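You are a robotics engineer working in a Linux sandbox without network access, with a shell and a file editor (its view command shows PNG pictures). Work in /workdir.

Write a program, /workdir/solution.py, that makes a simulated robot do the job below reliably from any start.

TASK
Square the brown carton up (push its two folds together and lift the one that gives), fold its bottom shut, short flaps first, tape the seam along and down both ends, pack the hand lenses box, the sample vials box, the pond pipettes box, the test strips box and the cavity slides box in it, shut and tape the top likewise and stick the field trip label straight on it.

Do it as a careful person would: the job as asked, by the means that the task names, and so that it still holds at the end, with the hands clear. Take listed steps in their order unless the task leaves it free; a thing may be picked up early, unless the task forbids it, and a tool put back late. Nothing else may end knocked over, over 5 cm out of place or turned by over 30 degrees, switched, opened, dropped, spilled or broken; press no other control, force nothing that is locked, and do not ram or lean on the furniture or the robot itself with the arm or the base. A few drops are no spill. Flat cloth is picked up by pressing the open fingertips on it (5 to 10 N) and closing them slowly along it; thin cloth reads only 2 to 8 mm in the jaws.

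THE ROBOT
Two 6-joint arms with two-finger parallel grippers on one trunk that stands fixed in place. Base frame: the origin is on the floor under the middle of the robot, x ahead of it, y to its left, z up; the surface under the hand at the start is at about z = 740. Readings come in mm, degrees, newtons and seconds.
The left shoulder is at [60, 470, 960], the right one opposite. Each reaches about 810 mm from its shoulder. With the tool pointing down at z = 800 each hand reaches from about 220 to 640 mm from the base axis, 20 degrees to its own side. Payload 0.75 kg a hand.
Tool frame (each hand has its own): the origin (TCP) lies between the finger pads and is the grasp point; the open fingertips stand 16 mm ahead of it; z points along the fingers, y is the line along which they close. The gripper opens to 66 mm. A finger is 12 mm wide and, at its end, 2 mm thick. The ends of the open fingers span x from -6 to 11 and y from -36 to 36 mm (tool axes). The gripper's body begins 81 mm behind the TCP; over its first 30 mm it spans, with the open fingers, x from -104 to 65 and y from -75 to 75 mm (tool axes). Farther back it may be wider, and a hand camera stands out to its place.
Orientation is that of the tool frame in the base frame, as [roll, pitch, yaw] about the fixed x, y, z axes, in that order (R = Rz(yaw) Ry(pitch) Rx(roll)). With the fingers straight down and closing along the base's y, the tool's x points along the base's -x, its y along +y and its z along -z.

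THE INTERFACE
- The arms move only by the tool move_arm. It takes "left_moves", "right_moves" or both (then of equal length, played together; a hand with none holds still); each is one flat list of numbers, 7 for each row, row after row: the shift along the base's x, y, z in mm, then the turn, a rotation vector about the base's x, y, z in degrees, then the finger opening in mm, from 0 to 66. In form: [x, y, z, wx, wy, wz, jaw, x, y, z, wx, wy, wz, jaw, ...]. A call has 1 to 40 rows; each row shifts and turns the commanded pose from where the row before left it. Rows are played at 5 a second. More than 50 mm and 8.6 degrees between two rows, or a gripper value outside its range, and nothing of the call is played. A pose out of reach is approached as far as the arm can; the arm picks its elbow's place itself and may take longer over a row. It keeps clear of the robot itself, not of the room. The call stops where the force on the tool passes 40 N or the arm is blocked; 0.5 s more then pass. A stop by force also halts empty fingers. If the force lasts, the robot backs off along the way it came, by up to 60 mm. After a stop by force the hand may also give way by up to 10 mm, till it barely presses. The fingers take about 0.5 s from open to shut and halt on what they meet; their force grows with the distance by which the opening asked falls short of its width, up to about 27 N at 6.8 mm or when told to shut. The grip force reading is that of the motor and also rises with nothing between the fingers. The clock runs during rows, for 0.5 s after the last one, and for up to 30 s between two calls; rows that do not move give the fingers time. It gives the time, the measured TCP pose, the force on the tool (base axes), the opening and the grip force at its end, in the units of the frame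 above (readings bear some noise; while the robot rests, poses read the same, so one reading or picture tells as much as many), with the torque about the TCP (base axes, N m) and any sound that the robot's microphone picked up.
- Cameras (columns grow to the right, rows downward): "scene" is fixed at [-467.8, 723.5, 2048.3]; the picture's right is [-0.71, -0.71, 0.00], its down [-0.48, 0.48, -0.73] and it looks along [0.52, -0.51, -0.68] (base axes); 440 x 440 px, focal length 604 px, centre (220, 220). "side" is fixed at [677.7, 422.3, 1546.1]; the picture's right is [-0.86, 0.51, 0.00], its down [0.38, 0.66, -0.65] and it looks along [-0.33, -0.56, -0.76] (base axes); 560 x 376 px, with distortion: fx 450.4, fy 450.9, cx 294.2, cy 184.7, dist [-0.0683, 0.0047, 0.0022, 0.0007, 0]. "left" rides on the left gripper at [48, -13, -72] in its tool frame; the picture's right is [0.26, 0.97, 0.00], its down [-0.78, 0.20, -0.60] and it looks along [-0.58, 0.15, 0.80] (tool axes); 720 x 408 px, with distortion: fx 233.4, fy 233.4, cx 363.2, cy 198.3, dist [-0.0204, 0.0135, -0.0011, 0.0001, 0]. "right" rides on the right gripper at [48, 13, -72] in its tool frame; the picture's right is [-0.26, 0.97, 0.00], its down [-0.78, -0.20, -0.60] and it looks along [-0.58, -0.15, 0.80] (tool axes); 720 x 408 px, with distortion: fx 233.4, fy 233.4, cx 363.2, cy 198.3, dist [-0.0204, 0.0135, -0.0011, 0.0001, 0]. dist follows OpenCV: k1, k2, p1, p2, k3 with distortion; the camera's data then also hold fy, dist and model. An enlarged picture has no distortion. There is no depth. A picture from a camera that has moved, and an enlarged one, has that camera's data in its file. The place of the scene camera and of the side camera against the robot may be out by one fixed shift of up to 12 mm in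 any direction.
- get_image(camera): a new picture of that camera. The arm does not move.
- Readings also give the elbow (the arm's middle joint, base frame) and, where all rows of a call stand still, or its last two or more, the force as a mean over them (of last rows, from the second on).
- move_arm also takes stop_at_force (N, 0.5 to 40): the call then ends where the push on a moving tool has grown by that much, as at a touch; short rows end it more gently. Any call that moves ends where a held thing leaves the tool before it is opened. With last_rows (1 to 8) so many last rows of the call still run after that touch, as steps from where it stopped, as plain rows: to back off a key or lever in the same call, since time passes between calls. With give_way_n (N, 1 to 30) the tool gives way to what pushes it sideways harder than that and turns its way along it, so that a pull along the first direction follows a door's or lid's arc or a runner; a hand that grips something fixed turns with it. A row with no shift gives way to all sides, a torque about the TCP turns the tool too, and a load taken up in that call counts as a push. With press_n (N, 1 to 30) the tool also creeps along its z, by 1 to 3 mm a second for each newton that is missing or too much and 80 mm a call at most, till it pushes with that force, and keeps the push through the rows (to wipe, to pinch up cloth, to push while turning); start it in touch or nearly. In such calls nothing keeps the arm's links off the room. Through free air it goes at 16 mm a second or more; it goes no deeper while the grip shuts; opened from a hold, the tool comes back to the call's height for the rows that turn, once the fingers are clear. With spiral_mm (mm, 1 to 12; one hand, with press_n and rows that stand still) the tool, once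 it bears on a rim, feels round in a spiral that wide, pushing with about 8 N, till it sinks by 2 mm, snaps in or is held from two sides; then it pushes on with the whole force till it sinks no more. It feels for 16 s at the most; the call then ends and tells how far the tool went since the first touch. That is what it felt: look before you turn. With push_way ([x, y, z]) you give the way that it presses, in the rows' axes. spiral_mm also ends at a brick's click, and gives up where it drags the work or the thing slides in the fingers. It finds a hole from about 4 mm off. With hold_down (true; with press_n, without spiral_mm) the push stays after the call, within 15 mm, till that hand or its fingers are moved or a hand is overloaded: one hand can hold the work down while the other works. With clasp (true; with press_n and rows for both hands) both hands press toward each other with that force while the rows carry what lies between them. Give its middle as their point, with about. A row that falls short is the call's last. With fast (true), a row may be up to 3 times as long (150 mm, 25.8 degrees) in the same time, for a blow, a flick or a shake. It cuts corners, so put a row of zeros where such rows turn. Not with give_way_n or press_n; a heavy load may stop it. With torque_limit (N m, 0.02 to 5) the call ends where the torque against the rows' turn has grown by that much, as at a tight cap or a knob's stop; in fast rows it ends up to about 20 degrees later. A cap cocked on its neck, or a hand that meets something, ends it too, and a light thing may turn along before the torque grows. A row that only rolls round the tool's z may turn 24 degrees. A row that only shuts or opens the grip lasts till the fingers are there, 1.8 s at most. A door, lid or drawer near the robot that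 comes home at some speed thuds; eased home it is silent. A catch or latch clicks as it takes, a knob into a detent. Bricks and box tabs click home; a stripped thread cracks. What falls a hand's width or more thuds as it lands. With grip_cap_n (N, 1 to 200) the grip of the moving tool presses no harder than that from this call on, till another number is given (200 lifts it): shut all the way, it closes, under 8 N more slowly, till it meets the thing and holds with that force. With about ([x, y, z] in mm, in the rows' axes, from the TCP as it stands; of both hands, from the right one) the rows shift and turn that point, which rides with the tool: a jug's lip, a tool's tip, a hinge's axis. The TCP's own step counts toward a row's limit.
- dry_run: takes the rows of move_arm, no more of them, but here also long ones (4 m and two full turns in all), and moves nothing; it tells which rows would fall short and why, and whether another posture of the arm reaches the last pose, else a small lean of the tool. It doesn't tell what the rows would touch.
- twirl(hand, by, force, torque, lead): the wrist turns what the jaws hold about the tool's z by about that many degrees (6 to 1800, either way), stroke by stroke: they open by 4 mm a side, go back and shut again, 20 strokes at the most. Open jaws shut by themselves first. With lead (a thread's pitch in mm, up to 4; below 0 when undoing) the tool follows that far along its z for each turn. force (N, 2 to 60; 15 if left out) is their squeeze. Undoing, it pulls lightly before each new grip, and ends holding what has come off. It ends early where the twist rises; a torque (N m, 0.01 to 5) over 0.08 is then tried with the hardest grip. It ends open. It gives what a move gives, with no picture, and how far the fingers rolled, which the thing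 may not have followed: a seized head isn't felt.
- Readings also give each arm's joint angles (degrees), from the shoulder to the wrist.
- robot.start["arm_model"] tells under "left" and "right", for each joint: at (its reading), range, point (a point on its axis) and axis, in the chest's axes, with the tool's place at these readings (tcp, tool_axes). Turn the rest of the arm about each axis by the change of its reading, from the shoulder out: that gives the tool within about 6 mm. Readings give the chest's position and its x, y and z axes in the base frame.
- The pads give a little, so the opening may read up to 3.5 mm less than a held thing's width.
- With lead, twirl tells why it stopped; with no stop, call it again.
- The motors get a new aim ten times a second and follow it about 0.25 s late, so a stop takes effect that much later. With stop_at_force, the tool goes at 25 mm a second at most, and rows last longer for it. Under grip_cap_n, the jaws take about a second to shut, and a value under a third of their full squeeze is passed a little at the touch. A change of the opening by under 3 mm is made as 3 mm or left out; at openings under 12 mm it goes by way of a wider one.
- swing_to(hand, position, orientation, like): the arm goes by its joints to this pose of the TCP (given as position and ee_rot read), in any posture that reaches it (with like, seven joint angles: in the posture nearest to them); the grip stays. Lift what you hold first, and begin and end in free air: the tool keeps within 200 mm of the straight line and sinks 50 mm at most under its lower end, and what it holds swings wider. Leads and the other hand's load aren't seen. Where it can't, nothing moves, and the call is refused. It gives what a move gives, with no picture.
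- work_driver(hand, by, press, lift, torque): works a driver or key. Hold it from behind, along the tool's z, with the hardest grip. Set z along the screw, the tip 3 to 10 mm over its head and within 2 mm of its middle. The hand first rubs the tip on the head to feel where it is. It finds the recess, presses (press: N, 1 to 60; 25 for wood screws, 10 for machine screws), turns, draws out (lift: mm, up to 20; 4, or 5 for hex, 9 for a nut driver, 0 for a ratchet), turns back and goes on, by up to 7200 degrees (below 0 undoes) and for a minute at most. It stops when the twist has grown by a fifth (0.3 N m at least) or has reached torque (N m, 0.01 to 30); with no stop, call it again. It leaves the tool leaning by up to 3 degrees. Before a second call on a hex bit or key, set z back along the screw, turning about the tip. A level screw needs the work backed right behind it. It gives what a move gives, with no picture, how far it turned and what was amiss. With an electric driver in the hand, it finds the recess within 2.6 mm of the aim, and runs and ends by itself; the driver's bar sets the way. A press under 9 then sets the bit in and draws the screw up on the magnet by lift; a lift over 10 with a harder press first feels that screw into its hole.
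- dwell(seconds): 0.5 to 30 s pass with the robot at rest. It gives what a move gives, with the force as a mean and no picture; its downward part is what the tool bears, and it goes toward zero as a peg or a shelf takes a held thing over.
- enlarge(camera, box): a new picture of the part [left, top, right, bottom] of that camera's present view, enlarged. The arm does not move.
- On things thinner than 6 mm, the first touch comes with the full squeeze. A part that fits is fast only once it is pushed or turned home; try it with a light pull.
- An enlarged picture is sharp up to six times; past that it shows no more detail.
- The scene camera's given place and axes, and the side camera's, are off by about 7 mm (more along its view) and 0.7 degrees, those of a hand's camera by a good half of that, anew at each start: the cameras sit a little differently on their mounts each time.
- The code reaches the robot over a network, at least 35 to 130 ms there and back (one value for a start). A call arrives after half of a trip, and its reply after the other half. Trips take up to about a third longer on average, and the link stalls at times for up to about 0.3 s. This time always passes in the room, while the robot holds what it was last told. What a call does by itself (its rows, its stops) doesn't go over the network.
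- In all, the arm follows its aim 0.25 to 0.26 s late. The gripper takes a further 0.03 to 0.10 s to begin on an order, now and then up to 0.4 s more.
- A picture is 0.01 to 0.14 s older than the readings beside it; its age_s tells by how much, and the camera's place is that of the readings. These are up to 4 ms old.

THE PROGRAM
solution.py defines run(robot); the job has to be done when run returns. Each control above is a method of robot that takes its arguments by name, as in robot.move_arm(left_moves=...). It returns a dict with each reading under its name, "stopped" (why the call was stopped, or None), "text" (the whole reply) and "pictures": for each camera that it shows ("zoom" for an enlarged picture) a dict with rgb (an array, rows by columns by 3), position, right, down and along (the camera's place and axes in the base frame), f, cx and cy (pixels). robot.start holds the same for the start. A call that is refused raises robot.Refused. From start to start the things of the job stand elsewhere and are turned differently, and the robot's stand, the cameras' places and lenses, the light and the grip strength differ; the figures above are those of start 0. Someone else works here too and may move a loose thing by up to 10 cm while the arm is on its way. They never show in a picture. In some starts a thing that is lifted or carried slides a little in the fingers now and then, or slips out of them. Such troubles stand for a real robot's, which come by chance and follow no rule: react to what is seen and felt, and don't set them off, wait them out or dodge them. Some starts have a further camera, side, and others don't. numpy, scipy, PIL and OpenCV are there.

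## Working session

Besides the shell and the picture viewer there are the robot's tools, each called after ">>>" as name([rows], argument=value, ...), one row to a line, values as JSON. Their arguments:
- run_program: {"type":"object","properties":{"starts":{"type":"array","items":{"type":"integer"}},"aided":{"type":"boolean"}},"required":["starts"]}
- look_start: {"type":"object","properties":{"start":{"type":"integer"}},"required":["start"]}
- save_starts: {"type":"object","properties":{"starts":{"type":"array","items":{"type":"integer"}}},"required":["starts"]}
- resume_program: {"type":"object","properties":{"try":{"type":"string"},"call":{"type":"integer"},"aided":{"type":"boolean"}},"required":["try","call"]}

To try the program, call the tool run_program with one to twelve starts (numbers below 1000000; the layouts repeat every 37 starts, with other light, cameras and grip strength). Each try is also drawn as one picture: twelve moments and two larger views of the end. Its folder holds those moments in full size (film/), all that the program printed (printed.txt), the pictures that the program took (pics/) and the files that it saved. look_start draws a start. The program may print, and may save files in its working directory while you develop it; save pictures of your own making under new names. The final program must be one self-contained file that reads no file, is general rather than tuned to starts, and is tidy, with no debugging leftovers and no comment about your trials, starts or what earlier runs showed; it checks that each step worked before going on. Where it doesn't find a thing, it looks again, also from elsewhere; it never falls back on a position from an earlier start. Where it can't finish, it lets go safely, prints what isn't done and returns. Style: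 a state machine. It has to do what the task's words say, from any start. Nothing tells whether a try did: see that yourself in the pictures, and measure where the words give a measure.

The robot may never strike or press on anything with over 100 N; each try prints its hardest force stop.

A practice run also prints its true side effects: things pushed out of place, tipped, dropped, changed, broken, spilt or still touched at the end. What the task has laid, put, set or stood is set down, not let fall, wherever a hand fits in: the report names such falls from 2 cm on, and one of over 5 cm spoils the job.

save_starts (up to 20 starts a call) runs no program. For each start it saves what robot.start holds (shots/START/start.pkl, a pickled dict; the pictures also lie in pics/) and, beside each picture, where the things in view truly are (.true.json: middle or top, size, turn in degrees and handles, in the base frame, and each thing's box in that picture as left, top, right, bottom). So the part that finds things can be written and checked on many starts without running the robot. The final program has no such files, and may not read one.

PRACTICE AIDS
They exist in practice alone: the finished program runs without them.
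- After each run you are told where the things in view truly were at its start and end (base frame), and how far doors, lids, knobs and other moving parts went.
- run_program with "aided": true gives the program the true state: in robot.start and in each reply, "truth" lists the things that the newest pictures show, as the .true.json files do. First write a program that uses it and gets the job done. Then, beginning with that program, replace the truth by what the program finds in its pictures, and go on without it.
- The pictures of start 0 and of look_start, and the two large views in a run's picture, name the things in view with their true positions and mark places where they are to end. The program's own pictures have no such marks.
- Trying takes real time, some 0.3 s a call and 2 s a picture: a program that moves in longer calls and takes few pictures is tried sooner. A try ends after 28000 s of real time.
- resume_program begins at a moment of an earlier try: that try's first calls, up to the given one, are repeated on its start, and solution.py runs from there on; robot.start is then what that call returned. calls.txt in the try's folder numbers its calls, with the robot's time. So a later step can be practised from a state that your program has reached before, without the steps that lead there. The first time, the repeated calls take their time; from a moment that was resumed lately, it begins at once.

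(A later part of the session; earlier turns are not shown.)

```bash
cd /workdir && cat src/eyes.py src/worker.py
```

```text
ANYWHERE = {"carton": ((150, -450), (640, 100)), "box": ((170, -420), (760, 480)),
            "gun": ((220, -780), (620, -330)), "label": ((400, -300), (800, 200))}


def round_about(point, reach=150):
    return np.asarray(point[:2]) - reach, np.asarray(point[:2]) + reach


class Eyes:
    """Finds the things in the pictures that were last taken. A finder gives None for what does not show."""

    def __init__(self, rig):
        self.rig, self.seen, self.casts, self.fixes = rig, [], {}, {}
        self.lenses = {camera: View(picture, rig.arms.get(camera)) for camera, picture in rig.robot.start["pictures"].items()}

    def look(self, camera, point=None, size=0.0):
        """A new picture: all of it, or a ball of this size round a point, enlarged. None if that is out of sight."""
        lens, box = self.lenses[camera], None
        if camera in HANDS:
            arm = self.rig.arms[camera]
            lens.read_joints = arm.read_joints
            lens.correct(arm.offsets, arm.mount)
        if point is not None:
            middle, radius = lens.project(point), max(size / 2 * lens.f / np.linalg.norm(point - lens.eye), 30)
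            box = np.clip([*(middle - radius), *(middle + radius)], 0, (lens.width, lens.height) * 2)
            if min(box[2:] - box[:2]) < min(radius * 0.6, 100):
                return None
        view = self.rig.look(camera, None if camera in HANDS and (point is None or radius > 90) else box)
        view.cast, view.place = self.casts.get(camera, view.cast), self.fixes.get(camera, HERE) @ view.place
        return view

    def glance(self, point, size, keep=False):
        """New pictures of a ball from all cameras whose places are known."""
        views = [self.look(camera, point, size) for camera in (*HANDS, *self.fixes)]
        self.seen = self.seen * keep + [view for view in views if view]

    def calibrate_hands(self):
        misses = calibrate(self.rig, self.seen)
        log("   cal", len(misses), np.median(misses), np.mean(misses < 1))  # dev
        if np.mean(misses < 1.0) < 0.6:
            raise Trouble("the hand cameras' pictures do not agree")
        for hand in HANDS:
            self.casts[hand] = colour_cast([view for view in self.seen if view.hand == hand])
        for view in self.seen:
            view.cast, view.paints = self.casts[view.hand], {}

    def calibrate_fixed(self, parts, points):
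        """Finds the true places of the fixed cameras from known things, which lie round these points."""
        for camera, lens in self.lenses.items():
            views = [] if camera in HANDS else [view for point in points for view in [self.look(camera, point, 560)] if view]
            if not views:
                continue
            self.casts[camera] = colour_cast(views)
            for view in views:
                view.cast, view.doubt = self.casts[camera], 0.1

            def error(numbers):
                return pose(from_rotvec(numbers[:3] / 20), lens.eye + numbers[3:]) @ pose(None, -lens.eye)

            def shape(numbers):
                return [(name, moved(own, error(numbers)), moved(hiding, error(numbers))) for name, own, hiding in parts]

            fit = Fit(views, shape, np.zeros(6), (14, 14, 14, 10, 10, 10), 55.0)
            log("   fixed", camera, fit.numbers, fit.hits, round(fit.share, 2), fit.doubts)  # dev
            if fit.hits > 150 and fit.share > 0.4:
                self.fixes[camera] = inverse(error(fit.numbers))

    def mat(self, carton):
        """The mat under the flat carton."""
        guesses = [level(carton.x + x, carton.y + 20, 0, MAT - 0.5) for x in range(-100, 101, 25)]
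        fits = [fit_level(self.seen, [("dim", MAT_TOP, [])], T, (30, 30, 1, 0.3), 32, panel_blocks(carton)) for T in guesses]
        fit = self.first_good([max(fits, key=lambda fit: fit.hits)], 100, 0.18, 1.5)
        log("   mat", self.last.numbers, self.last.hits, self.last.share, sorted(f.hits for f in fits))  # dev
        return fit and fit.pose

    def first_good(self, fits, hits, share, doubt):
        """The first of these fits that has met enough of its outline to be sure of its place."""
        for fit in fits:
            self.last = fit  # dev
            if fit.hits >= hits and fit.share >= share and fit.doubts[:3].max() <= doubt:
                return fit
        return None

    def carton(self, guess, anywhere=False, opening=4.0, flaps=8.0, share=0.55, doubt=1.6):
        """The carton near the guess; opening and flaps tell by how many degrees those may be out."""
        flaps *= guess.stance != "lying"
        how = dict(opening=opening * (guess.opening > 10 or opening > 10), flaps=np.full(4, flaps))

        def refined(fit):
            other = likeliest_flaps(self.seen, fit.carton) if flaps > 20 else fit.carton
            return fit if other is fit.carton else max(fit, fit_carton(self.seen, other, **how), key=lambda fit: fit.score)

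        def fits():
            if not anywhere:
                yield refined(fit_carton(self.seen, guess, **how))
            yaws = np.arange(-150, -29, 5) if anywhere else guess.yaw + np.arange(-40, 41, 5)
            region = ANYWHERE["carton"] if anywhere else round_about((guess.x, guess.y))
            yield refined(fit_carton(self.seen, search_carton(self.seen, guess, *region, yaws), 32.0, **how))

        fit = self.first_good(fits(), 40, share, doubt)
        return fit and fit.carton

    def box(self, name, guess, hiding):
        def fits():
            if guess is not None:
                yield fit_box(self.seen, name, guess, hiding, trust=3.0)
            taken = list(hiding)
            for region in ([] if guess is None else [round_about(guess[:2, 3])]) + [ANYWHERE["box"]] * 3:
                T = search_box(self.seen, name, *region, taken)
                yield fit_box(self.seen, name, T, hiding)
                taken.append(block(T, -BOXES[name] / 2, BOXES[name] / 2))

        fit = self.first_good(fits(), 25, 0.55, 2.5)
        return fit and fit.pose

    def level_thing(self, kind, guess):
        """The gun or the label as it lies."""
        looks, seek, spread = {"gun": (GUN_LOOKS, search_gun, 1.0), "label": (LABEL_LOOKS, search_label, 1.5)}[kind]

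        def fits():
            if guess is not None:
                yield fit_level(self.seen, looks, guess, (20, 20, 15, spread))
            yield fit_level(self.seen, looks, seek(self.seen, *ANYWHERE[kind]), (20, 20, 15, spread))

        fit = self.first_good(fits(), 40, 0.33 if kind == "label" else 0.4, 2.0)
        return fit and (level(*fit.numbers) if kind == "label" else fit.pose)

    def gun_in_hand(self, guess, unsure=False):
        """The numbers of how the gun hangs in the right jaws."""
        tool = self.rig.right.pose
        self.glance(apply(tool, (20, 0, 100)), 380)
        doubts = ((12, 4, 2, 6, 3), 20.0) if unsure else ((3, 4, 1, 3, 1.5), 12.0)
        fit = fit_gun_in_hand(self.seen, tool, guess, *doubts)
        for by in (-12, 12, -26, -42) if unsure else ():
            other = fit_gun_in_hand(self.seen, tool, np.add(guess, (by, 0, 0, 0, 0)), *doubts)
            if other.hits > 1.25 * fit.hits:
                fit = fit_gun_in_hand(self.seen, tool, other.numbers, *doubts)
        fit = self.first_good([fit], 40, 0.35, 2.5)
        return fit and fit.numbers

    def box_in_hand(self, hand, name, held):
        """The tool's pose in the frame of the box that it holds, with what the box has slid."""
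        view = self.look(hand)
        self.seen = [view]
        fit = self.first_good([fit_box_in_hand(self.seen, name, view.tool @ inverse(held))], 15, 0.65, 4.0)
        return fit and shifted(held, -fit.numbers[1:])

    def label_in_hand(self, hand, pinch):
        """The tool's pose in the frame of the label that it holds."""
        tool = self.rig.arms[hand].pose
        fit = self.first_good([fit_label_in_hand([view for view in self.seen if view.hand != hand], tool @ inverse(pinch))],
                              25, 0.22, 3.0)
        return fit and inverse(fit.pose) @ tool

    def label_at(self, L):
        """The label, if it lies flat near L."""
        fit = self.first_good([fit_level(self.seen, LABEL_LOOKS, L, (12, 12, 8, 1.0))], 40, 0.36, 2.0)
        return fit and fit.pose

    def bare_places(self, carton):
        """Which parts of the seam show no tape."""
        B, end, top = carton.rim, LONG / 2 + CARD + 0.5, CARD / 2 + 0.5
        solid = [block(B, (1.5 - end, -SHORT / 2 - 3, -WALL), (end - 1.5, SHORT / 2 + 3, top - 1))]
        steps = np.linspace(-1, 1, 5)[:, None]
        stretches = [("the seam", vec(u, 0, top) + 8 * steps * X) for u in range(-90, 91, 10)]
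        stretches += [(f"the {hand} wall", vec(SIDE[hand] * end, 0, z) + 4 * steps * Z) for hand in HANDS for z in (-14, -24, -34)]
        shown = [max(band_shows(view, apply(B, points), B[:3, 1], solid) for view in self.seen) for _, points in stretches]
        log("   tape", *[round(100 * v) for v in shown])  # dev
        return sorted({name for (name, _), share in zip(stretches, shown) if share < 0.05})

    def box_shows(self, name, T):
        """Whether the top of a box is seen at T."""
        top = [(x, y, 1) for x in np.linspace(-0.8, 0.8, 9) for y in (-0.3, 0.1, 0.5, 0.8)]
        shares = [cover([view], name, apply(T, BOXES[name] / 2 * top)) for view in self.seen]
        log("   shows", name, *[np.sum(share * weight) / max(weight.sum(), 6) for share, weight in shares])  # dev
        return any(np.sum(share * weight) > 0.4 * max(weight.sum(), 6) for share, weight in shares)


OTHER = dict(zip(HANDS, HANDS[::-1]))
FEEDER = (-62, -27, -80), (62, 96, 1)


class Worker:
    """Knows where the things are, looks for them, and moves the arms among them."""

    def __init__(self, rig, eyes):
        self.rig, self.eyes = rig, eyes
        self.carton, self.boxes, self.gun, self.label, self.edge = None, {}, None, None, None
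        self.load, self.exits, self.busy = {}, {}, set()

    def box_blocks(self, *left_out):
        return [block(T, -BOXES[name] / 2, BOXES[name] / 2) for name, T in self.boxes.items() if name not in left_out]

    def things(self, *left_out):
        """The fixed and the loose things as obstacles."""
        blocks = FIXTURES + self.box_blocks(*left_out)
        if self.carton and "carton" not in left_out:
            blocks += self.carton.blocks()
        if self.gun is not None and "gun" not in left_out:
            blocks += [block(self.gun, *part) for part in GUN_PARTS]
        if self.label is not None:
            blocks.append(block(self.label, *FEEDER))
            if "label" not in left_out:
                blocks += moved(LABEL_WHOLE, self.label)
        return blocks

    def go(self, hand, joints, jaw=None, without=()):
        arm, other = self.rig.arms[hand], self.rig.arms[OTHER[hand]]
        blocks = self.things(*without) + arm_blocks(other.hand, other.joints, other.width)
        on_tool = np.vstack([hand_skin(max(arm.width, jaw or 0)), self.load.get(hand, np.zeros((0, 3)))])
        way = find_way(hand, arm.goal_joints, joints, on_tool, blocks)
        arm.jaw = arm.jaw if jaw is None else float(jaw)
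        self.rig.sweep({hand: way})

    def begin(self, hand, poses, jaw=None, without=()):
        """Brings a hand through free air to the first of these poses, in a posture that serves for all of them."""
        joints, spare = best_posture(hand, poses)
        if spare < -2:
            raise Trouble(f"the {hand} arm cannot reach {poses[0][:3, 3].round()}")
        self.go(hand, joints, jaw, without)

    def park(self, *hands):
        for hand in hands:
            if np.abs(self.rig.arms[hand].goal_joints - PARKED[hand]).max() > 3:
                self.go(hand, PARKED[hand])
            if hand in self.rig.adrift:
                self.rig.renew(hand)

    def look_out(self, hand, T):
        """Brings a hand to a pose that keeps well clear of everything, if it does."""
        joints, spare = best_posture(hand, [T])
        other = self.rig.arms[OTHER[hand]]
        blocks = self.things() + arm_blocks(other.hand, other.joints, other.width)
        if spare < 3 or clearance(arm_skin(hand, joints, hand_skin(OPEN)), blocks) < 40:
            return False
        with contextlib.suppress(Trouble):
            self.go(hand, joints, OPEN)
            return True
        return False

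    def find(self, name, finder, point, size, fresh=True):
        """What a finder makes of pictures from here or, failing that, from elsewhere."""
        if fresh:
            self.eyes.glance(point, size)
        found = finder()
        nearer = sorted(set(HANDS) - self.busy, key=lambda hand: np.linalg.norm(point - SHOULDER[hand]))
        outlooks = [(hand, T, point) for pair in zip(*(lookouts(hand, point) for hand in nearer)) for hand, T in zip(nearer, pair)]
        outlooks += [(hand, T, at) for hand in nearer for y in (150, 480) for at in [vec(420, SIDE[hand] * y, TABLE)]
                     for T in itertools.islice(lookouts(hand, at), 0, None, 3)]
        for hand, T, at in outlooks:
            if found is None and self.look_out(hand, T):
                log("   lookout", name, hand)  # dev
                self.eyes.glance(at, size + 300, keep=True)
                found = finder()
        if found is None:
            raise Trouble(f"the {name} is not to be seen")
        return found

    def find_carton(self, *guesses, size=480, **doubts):
        def finder():
            return next(filter(None, (self.eyes.carton(guess, **doubts) for guess in guesses)), None)

        self.carton = guesses[0]
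        self.carton = self.find("carton", finder, self.carton.pose[:3, 3], size)

    def measure_carton(self, guess=None, **doubts):
        """Measures the carton as well as can be while the hands stay where they are; gives its rim frame."""
        guess = guess or self.carton
        self.eyes.glance(guess.pose[:3, 3], 480)
        found = self.eyes.carton(guess, doubt=5.0, **doubts)
        if not (found or self.eyes.carton(guess, share=0.3, doubt=20.0, **doubts)):
            raise Trouble("the carton does not show where it should")
        self.carton = found or guess
        return self.carton.rim

    def confirm_carton(self, **doubts):
        """Looks again before the hands touch the carton; gives its rim frame."""
        distance, turn = gap(self.carton.rim, self.measure_carton(**doubts))
        if distance > 14 or turn > 6:
            raise Trouble("the carton is not where it was")
        return self.carton.rim

    def find_box(self, name, fresh=True):
        guess = self.boxes.get(name)
        hiding = self.carton.blocks() + self.box_blocks(name)
        point = vec(400, 150, TABLE) if guess is None else guess[:3, 3]
        self.boxes[name] = self.find(name + " box", lambda: self.eyes.box(name, guess, hiding), point, 260, fresh)

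    def find_level(self, kind, guess, fresh=True):
        point = np.append(np.mean(ANYWHERE[kind], axis=0), TABLE) if guess is None else guess[:3, 3]
        return self.find(kind, lambda: self.eyes.level_thing(kind, guess), point, {"gun": 400, "label": 200}[kind], fresh)

    def leave(self, hand):
        """Takes a hand out of the work by the way that was noted when it went in: jaw openings, each with its poses."""
        for jaw, poses in self.exits.pop(hand, ()):
            if jaw != self.rig.arms[hand].jaw:
                self.rig.grip(hand, jaw)
            self.rig.move(**{hand: poses}, step=10)

    def draw_back(self, hand):
        """Opens a hand a little and takes it away from the work: back along its fingers, unless they lie flat, and up."""
        arm = self.rig.arms[hand]
        with contextlib.suppress(Trouble):
            self.leave(hand)
        if arm.jaw < 10 and arm.width > 1:
            with contextlib.suppress(Trouble):
                self.rig.grip(hand, min(arm.width + 14, OPEN), grip_cap_n=FULL_GRIP_N)
        flat = arm.width < 1 and arm.pose[2, 2] > -0.55
        for shift in (40 * Z if flat else 10 * Z - 50 * arm.pose[:3, 2], 70 * Z):
            if clearance(apply(arm.pose, hand_skin(arm.width)), self.things()) < 40:
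                with contextlib.suppress(Trouble):
                    self.rig.move(**{hand: [arm.pose, shifted(arm.pose, shift)]}, step=12)
```

```bash
cd /workdir && cat src/moves.py src/model.py
```

```text
BOX_GRIP_N, GUN_SWING_N, FULL_GRIP_N, LABEL_JAW = 12, 15, 200, 32.0


def pushing(hand, T, force, point=FINGERTIP):
    """The command with which the hand stands at T and exerts this force at a point of its tool frame."""
    return loaded(hand, T, (np.asarray(force, float), apply(T, point)))


def on_flat_carton(F, z=0.0, force=0.0):
    """The open right fingertips, upright on the middle of the flat carton whose foot frame is F."""
    return pushing("right", F @ placed(frame(-Z, x=-Y), FINGERTIP, (82, 0, 2 * CARD + 6.5 + z)), -force * Z)


def chisel(hand, F, u, z, force=(0, 0, 0)):
    """A fingertip set against a fold of the lying carton, whose foot frame is F."""
    axes, tip = (aimed(0, 55, -90), FINGERTIP) if hand == "left" else (aimed(180, 55, 90), FINGERTIP - Y * OPEN / 2)
    return pushing(hand, F @ placed(axes, tip, (u, -25, z)), F[:3, :3] @ force, tip)


def raised_fold(F, angle, push=0.0, bend=0.0, off=0.0):
    """The right fingertip in the fold that gives, at this angle of the end wall, pushing toward the other fold."""
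    out, onward = rot(Y, -angle) @ X, rot(Y, -angle) @ Z
    u, _, z = vec(LONG / 2, 0, CARD) + out * (SHORT + off)
    toward = -unit(X * LONG + out * SHORT) if not bend else -out
    return chisel("right", F, u, z, toward * push + onward * bend)


def clasp(hand, C, grip, dip=0.0, force=0.0, off=0.0):
    """Both fingertips on an end wall of the carton, whose middle frame is C; grip is their place and roll."""
    v, w, roll = grip
    inward = -SIDE[hand] * X
    axes = rot(Z, SIDE[hand] * dip) @ frame(inward, x=-Y) @ rot(Z, SIDE[hand] * roll)
    T = C @ placed(axes, FINGERTIP, vec(0, v, w) - inward * (LONG / 2 + CARD + off))
    return pushing(hand, T, C[:3, :3] @ inward * force)


def on_flap_top(B, angle, radius=50.0):
    """The right jaws round the free edge of the upper left short flap; B is the rim frame."""
    return B @ pose(rot(Y, angle), (-LONG / 2 - 2, 0, -CARD)) @ placed(frame(-Z, x=-Y), FINGERTIP, (0, 0, radius))


def on_left_flap(B, angle, off=0.0, force=0.0):
    """The left fingertips on the outer face of the upper left short flap."""
    flap = rot(Y, angle)
    at = vec(-LONG / 2 - 2, 0, -CARD) + flap @ vec(-2 - off, 0, 46)
    axes = aimed(0, np.interp(angle, [-50, 0, 90], [15, 25, 42]))
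    return pushing("left", B @ placed(axes, FINGERTIP, at), B[:3, :3] @ flap @ X * force)


def wedge(B, u, z, force=(0, 0, 0), w=19.0, lean=5.0):
    """The open right fingers, upright between the short flaps, with the right tip at this place."""
    tip = FINGERTIP - Y * OPEN / 2
    return pushing("right", B @ placed(rot(X, -lean) @ frame(-Z, x=-Y), tip, (u, w, z)), B[:3, :3] @ force, tip)


def on_right_flap(B, angle, w, off=0.0, force=0.0):
    """The right tip of the wedge on the upper right short flap: on its free edge while that leans outward."""
    flap = rot(Y, -angle)
    point = vec(2 + off, 0, FLAP if angle < 0 else FLAP - 16)
    u, _, z = vec(LONG / 2 + 2, 0, -CARD - 18 * (angle < 0)) + flap @ point
    return wedge(B, u, z, rot(Y, -max(angle, 0)) @ X * -force, w)


def on_near_flap(B, angle, off=0.0, force=0.0):
    """The edge of the left fingers on the outer face of the near long flap."""
    flap, edge = rot(X, -angle), FINGERTIP + 5 * X
    at = vec(0, -SHORT / 2 - 2, 0) + flap @ vec(-50, -2 - off, 58)
    return pushing("left", B @ placed(frame(heading(0, 45), x=Y), edge, at), B[:3, :3] @ flap @ Y * force, edge)


def on_long_flap(hand, B, angle, u=84.0, radius=52.0):
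    """The jaws round the side edge of an upper long flap: the left hand's is the near one, the right hand's the far one."""
    hinge = B @ pose(rot(Z, 90 - 90 * SIDE[hand])) @ pose(rot(X, angle), (0, SHORT / 2 + 2, 0))
    return hinge @ placed(aimed(180, 15, 180), FINGERTIP, (u, 0, radius))


def holding_down(B, w, z=0.0, force=(0, 0, 0)):
    """The shut left fingers, lying flat on the shut flaps, across the seam as squarely as the arm can."""
    poses = [B @ placed(aimed(yaw, 22.5, 90), FINGERTIP, (-2, w, CARD / 2 + 2.5 + z)) for yaw in range(70, 63, -1)]
    T = next((T for T in poses if best_posture("left", [T])[1] > 8), poses[-1])
    return pushing("left", T, B[:3, :3] @ force, vec(5, 0, -25))


def beside_seam(B, z=0.0, force=0.0):
    """The shut left fingertips on the near flap, out of the gun's way."""
    return pushing("left", B @ placed(aimed(31, 28, 90), FINGERTIP, (-25, -52, CARD / 2 + 1 + z)), -force * Z)


def bracing(B, off=0.0, z=0.0, force=0.0):
    """The shut left fingers against the middle of the left wall."""
    T = B @ placed(aimed(0, 22), FINGERTIP, (-LONG / 2 - CARD - off, 0, z - 36))
    return pushing("left", T, B[:3, :3] @ X * force)


def gun_in_hand(swing, pitch=0.0, twist=0.0, along=0.0, across=0.0):
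    """The gun's pose in the tool frame: with a swing of -90 as it is picked up, with none along the fingers."""
    axes = frame(-Z, x=-X) @ rot(Z, pitch) @ rot(X, twist)
    return pose(rot(Y, 90 + swing), PINCH) @ placed(axes, GUN_GRIP - (along, 0, 12 + across), (0, 0, 0))


def gun_on_seam(B, u, z, rake):
    """The gun with its roller's middle at this place in the plane of the seam and its handle `rake` above level."""
    return B @ placed(frame(Y, x=rot(Y, -rake) @ -X), GUN_ROLLER, (u, 0, z))


def holding_gun(G, hold, force):
    """The hand that has the gun at G while its roller exerts this force; the gun gives a little in the jaws."""
    roller, middle, pivot = apply(G, [GUN_ROLLER, GUN_MASS_AT, GUN_GRIP])
    torque = G[:3, 2] @ (np.cross(roller - pivot, -force) + np.cross(middle - pivot, -GUN_WEIGHT * Z)) / 1000
    pitch = np.sign(torque) * np.interp(abs(torque), [0, 0.55, 0.85, 2.0], [0, 2.0, 5.8, 6.5])
    return G @ pose(None, GUN_GRIP) @ pose(rot(Z, -pitch)) @ pose(None, -GUN_GRIP) @ inverse(hold)


def carrying_gun(G, hold, force):
    """The command that brings the soft arm to that pose."""
    roller, middle = apply(G, [GUN_ROLLER, GUN_MASS_AT])
    return loaded("right", holding_gun(G, hold, force), (GUN_WEIGHT * Z, middle), (force, roller))


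def lifting_gun(G, angle, lean=0.0, lift=0.0, back=0.0):
    """The right hand on the handle of the gun that lies at G, raised about its nose by this angle and then lifted."""
    T = G @ inverse(gun_in_hand(-90))
    pinch = apply(G @ pose(rot(Y, angle), GUN_NOSE), apply(inverse(G) @ T, PINCH) - GUN_NOSE)
    return placed(rot(G[:3, 1], -lean) @ T[:3, :3], PINCH, pinch + lift * Z - back * G[:3, 0])


def in_flap(B, side, angle, force=0.0, lift=0.0):
    """A fingertip on the inner face of an upper flap that leans outward by this angle; the hand and its command."""
    hand, out, hinge, axes = {"left": ("left", -X, (-LONG / 2, 0, -CARD), aimed(10, 65)),
                              "right": ("right", X, (LONG / 2, 0, -CARD), aimed(170, 65)),
                              "near": ("left", -Y, (-25, -SHORT / 2, 0), aimed(35, 58)),
                              "far": ("right", Y, (-25, SHORT / 2, 0), aimed(200, 70))}[side]
    flap = rot(np.cross(Z, out), angle)
    return pushing(hand, B @ placed(axes, FINGERTIP, hinge + flap @ Z * 48 + Z * lift), B[:3, :3] @ flap @ out * force)


def box_grips(size, upright=False):
    """Ways to take a box, the plainest first: the tool in the box's frame before and after the jaws have squared it."""
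    def tool(twist, tip, lean, turn):
        axes = rot(Z, twist) @ rot(Y, lean) @ rot(X, tip) @ frame(-Z, x=X) @ rot(Z, turn)
        return placed(axes, FINGERTIP, (0, 0, size[2] / 2 - 14))

    twists, tips, leans = (np.union1d(a, np.negative(a)) for a in ((0, 12, 24, 32, 38), (0, 7, 14), (0, 15, 30, 42, 50)))
    ways = itertools.product(twists, tips, leans, (0, 180))
    for twist, tip, lean, turn in sorted(ways, key=lambda w: abs(w[0]) / 6 + abs(w[1]) / 4 + abs(w[2]) / 15):
        if upright and (tip or lean) or size[1] / np.cos(np.radians(twist)) + abs(twist) / 5 > 59:
            continue
        yield tool(twist, tip, lean, turn), tool(0, 0, lean, turn)


def box_pulls(T, size):
    """Ways to draw the box at T nearer with the shut left fingers on its top: their poses, and the shift of the box."""
    top = apply(T, size[2] / 2 * Z)
    for length, swerve, dip in itertools.product((90, 55), (0, 25, -25, 50, -50), (55, 45, 35)):
        axes, shift = aimed(bearing("left", top), dip, 90), -length * heading(bearing("left", top) + swerve)
        over, first, last = (placed(axes, FINGERTIP, at) for at in (top + 45 * Z, top, top + shift))
        yield [over, first, pushing("left", first, -7 * Z), pushing("left", last, 4 * unit(shift) - 7 * Z),
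               last, shifted(last, 45 * Z)], shift


def packed(B, name):
    """The place of a box in the carton whose rim frame is B."""
    u, w, floor = PACKING[name]
    return B @ pose(rot(Z, 90), (u, w, floor - WALL + BOXES[name][2] / 2))


def label_grips():
    """Ways to pinch the label's free end, the plainest first: how far that is bent up, and the tool in its frame."""
    ways = itertools.product((30, 38, 46, 54, 62), (0, 15, -15, 30, -30, 45, -45), (90, -90))
    for dip, swerve, roll in sorted(ways, key=lambda way: abs(way[0] - 44) / 8 + abs(way[1]) / 12):
        yield dip, placed(aimed(90 + swerve, 0, roll), FINGERTIP, LABEL_PINCH)


def label_place(B, hand, w):
    """Where the label is to lie, with its pinched end toward this hand's side; B is the rim frame."""
    return B @ pose(rot(Z, 90 * SIDE[hand]), (0, w, CARD / 2 + 0.5))


def round_label(L, grip, back=0.0):
    """The open jaws round the free end of the label at L."""
    return placed(holding_label(L, grip)[:3, :3], FINGERTIP + back * Z, apply(L, LABEL_PINCH))


def holding_label(L, grip, height=0.0, back=0.0):
    """The hand on the bent-up end of the label, whose bend is so high over its place L and whose far end over its own."""
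    dip, pinch = grip
    length = LABEL_HALF[1] - LABEL_BEND[1]
    drawn = length - np.sqrt(length ** 2 - min(height, length * np.sin(np.radians(dip + 6))) ** 2)
    return L @ placed(rot(X, -dip), LABEL_BEND, LABEL_BEND + (0, drawn - back, height)) @ pinch


def on_label(hand, L, y, z=0.0, force=0.0):
    """The shut fingers on the middle line of the label at L, coming from this hand's side."""
    T = placed(aimed(bearing(hand, L[:3, 3]) + 10 * SIDE[hand], 46, 90), FINGERTIP, apply(L, (0, y, z + 1)))
    return pushing(hand, T, -force * Z)


def lookouts(hand, point):
    """Poses from which a hand's camera has a point in sight beside the fingers."""
    for turn, dip, far in ((0, 60, 260), (30, 80, 260), (-30, 45, 300), (0, 40, 380)):
        yield placed(aimed(bearing(hand, point) + turn, dip), (-40, 0, far), point)


def facing_end_wall(hand, B):
    """The hand with its camera on the end wall of its own side and on the seam."""
    return B @ pose(rot(Z, 90 - 90 * SIDE[hand])) @ placed(aimed(180, 48), (48, 13 * SIDE[hand], -72), (260, 0, 70))


WALL, FLAP, CARD = 91.0, 70.0, 4.0
LONG, SHORT = 210.0, 140.0
BOXES = {"hand lenses": vec(86, 52, 32), "sample vials": vec(80, 54, 34), "pond pipettes": vec(104, 38, 28),
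         "test strips": vec(78, 40, 26), "cavity slides": vec(82, 32, 22)}
PACKING = {"hand lenses": (-41, 0, 6), "sample vials": (30, 0, 6), "pond pipettes": (-1, -4, 39),
           "test strips": (-53, -16, 38), "cavity slides": (48, -16, 40)}
GUN_PARTS = [((-153, -30, -14), (-15, -6, 14)), ((-16, -50, -29), (93, 63, 29)), ((90, -63, -29), (154, -10, 29))]
GUN_SKIN = np.vstack([skin(*part) for part in GUN_PARTS])
GUN_GRIP, GUN_ROLLER, GUN_NOSE = vec(-78, -18, 0), vec(142, -51, 1), vec(154, 0, -29)
GUN_MASS_AT, GUN_WEIGHT, ROLLER_RADIUS = vec(15, -5, 0), 6.0, 12.0
ROLLER_END, ROLLER_TOP = LONG / 2 + CARD + ROLLER_RADIUS, CARD / 2 + ROLLER_RADIUS
FINGERTIP = vec(5, 0, 16.5)
PINCH = vec(5, 0, 12)
LABEL_HALF, LABEL_BEND, LABEL_PINCH = vec(32, 50, 0.2), vec(0, -17, 0), vec(0, -37, 0)
MAT = TABLE + 1.0
SIDES = ("front", "right", "back", "left")


class Carton:
    """The carton: u runs along its front wall, v toward its top flaps, w toward its back wall."""

    ROLL = {"lying": 0.0, "bottom up": -90.0, "upright": 90.0}

    def __init__(self, stance, x, y, yaw, opening=90.0, bottom=(0, 0, 0, 0), top=(0, 0, 0, 0)):
        self.stance, self.x, self.y, self.yaw, self.opening = stance, x, y, yaw, opening
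        self.flaps = {"bottom": np.array(bottom, float), "top": np.array(top, float)}

    def but(self, **changes):
        return Carton(**{**dict(stance=self.stance, x=self.x, y=self.y, yaw=self.yaw, opening=self.opening),
                         **self.flaps, **changes})

    def with_flaps(self, angles):
        return self.but(**{self.end: angles})

    def opened(self, angle):
        """The lying carton with its front wall in the same place and its end walls at another angle."""
        other = self.but(opening=angle)
        x, y = (self.pose + self.foot - other.foot)[:2, 3]
        return other.but(x=x, y=y)

    @property
    def end(self):
        """Which end is the upper one."""
        return "top" if self.stance == "upright" else "bottom"

    @property
    def order(self):
        """Which of the upper flaps are the near, the far, the left and the right one."""
        return [2, 0, 3, 1] if self.stance == "upright" else [0, 2, 3, 1]

    @property
    def upper(self):
        return dict(zip(("near", "far", "left", "right"), self.flaps[self.end][self.order]))

    def folded(self, **angles):
        """The carton with some of its upper flaps at other angles."""
        return self.with_flaps(np.array(list({**self.upper, **angles}.values()))[np.argsort(self.order)])

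    @property
    def pose(self):
        """The frame in the middle of the four walls."""
        height = {"lying": CARD + SHORT / 2 * np.sin(np.radians(self.opening)),
                  "bottom up": WALL / 2 + FLAP + 2, "upright": WALL / 2 + 2}[self.stance]
        return pose(rot(Z, self.yaw) @ rot(X, self.ROLL[self.stance]), (self.x, self.y, MAT + height))

    @property
    def rim(self):
        """The level frame between the hinges of the upper long flaps: x along the seam, y away from the robot."""
        return pose(rot(Z, self.yaw), self.pose[:3, 3] + Z * WALL / 2)

    @property
    def foot(self):
        """The level frame under the middle of the front wall of the lying carton."""
        return pose(rot(Z, self.yaw), vec(self.x, self.y, MAT)) @ pose(None, -X * self.slant[0] / 2)

    @property
    def slant(self):
        return rot(Y, -self.opening) @ X * SHORT

    def panels(self):
        """Each wall and flap by name, as a frame and two corners of a box in it."""
        corner, C, panels = -(X * LONG + self.slant) / 2, self.pose, {}
        for k, (side, edge) in enumerate(zip(SIDES, (X * LONG, self.slant, -X * LONG, -self.slant))):
            along, half = unit(edge), np.linalg.norm(edge) / 2
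            W = C @ pose(np.column_stack([along, Y, np.cross(along, Y)]), corner + edge / 2)
            reach = WALL / 2 - CARD * (k % 2)
            panels[side] = W, (-half, -reach, -CARD), (half, reach, 0)
            for end, sign in (("bottom", -1), ("top", 1)):
                hinge = W @ pose(rot(X, sign * self.flaps[end][k]), (0, sign * reach, -CARD / 2))
                panels[side, end] = (hinge, (3 - half, min(0, sign * FLAP), -CARD / 2),
                                     (half - 3, max(0, sign * FLAP), CARD / 2))
            corner = corner + edge
        return panels

    def corners(self):
        return np.vstack([apply(T, list(itertools.product(*zip(low, high)))) for T, low, high in self.panels().values()])

    def blocks(self):
        """The carton as obstacles: the walls with all between them, and each flap."""
        half = vec(LONG + abs(self.slant[0]), WALL, self.slant[2]) / 2 + (CARD, 0, CARD)
        flaps = [block(T, np.subtract(low, 2), np.add(high, 2)) for name, (T, low, high) in self.panels().items() if name not in SIDES]
        return [block(self.pose, -half, half)] + flaps
```

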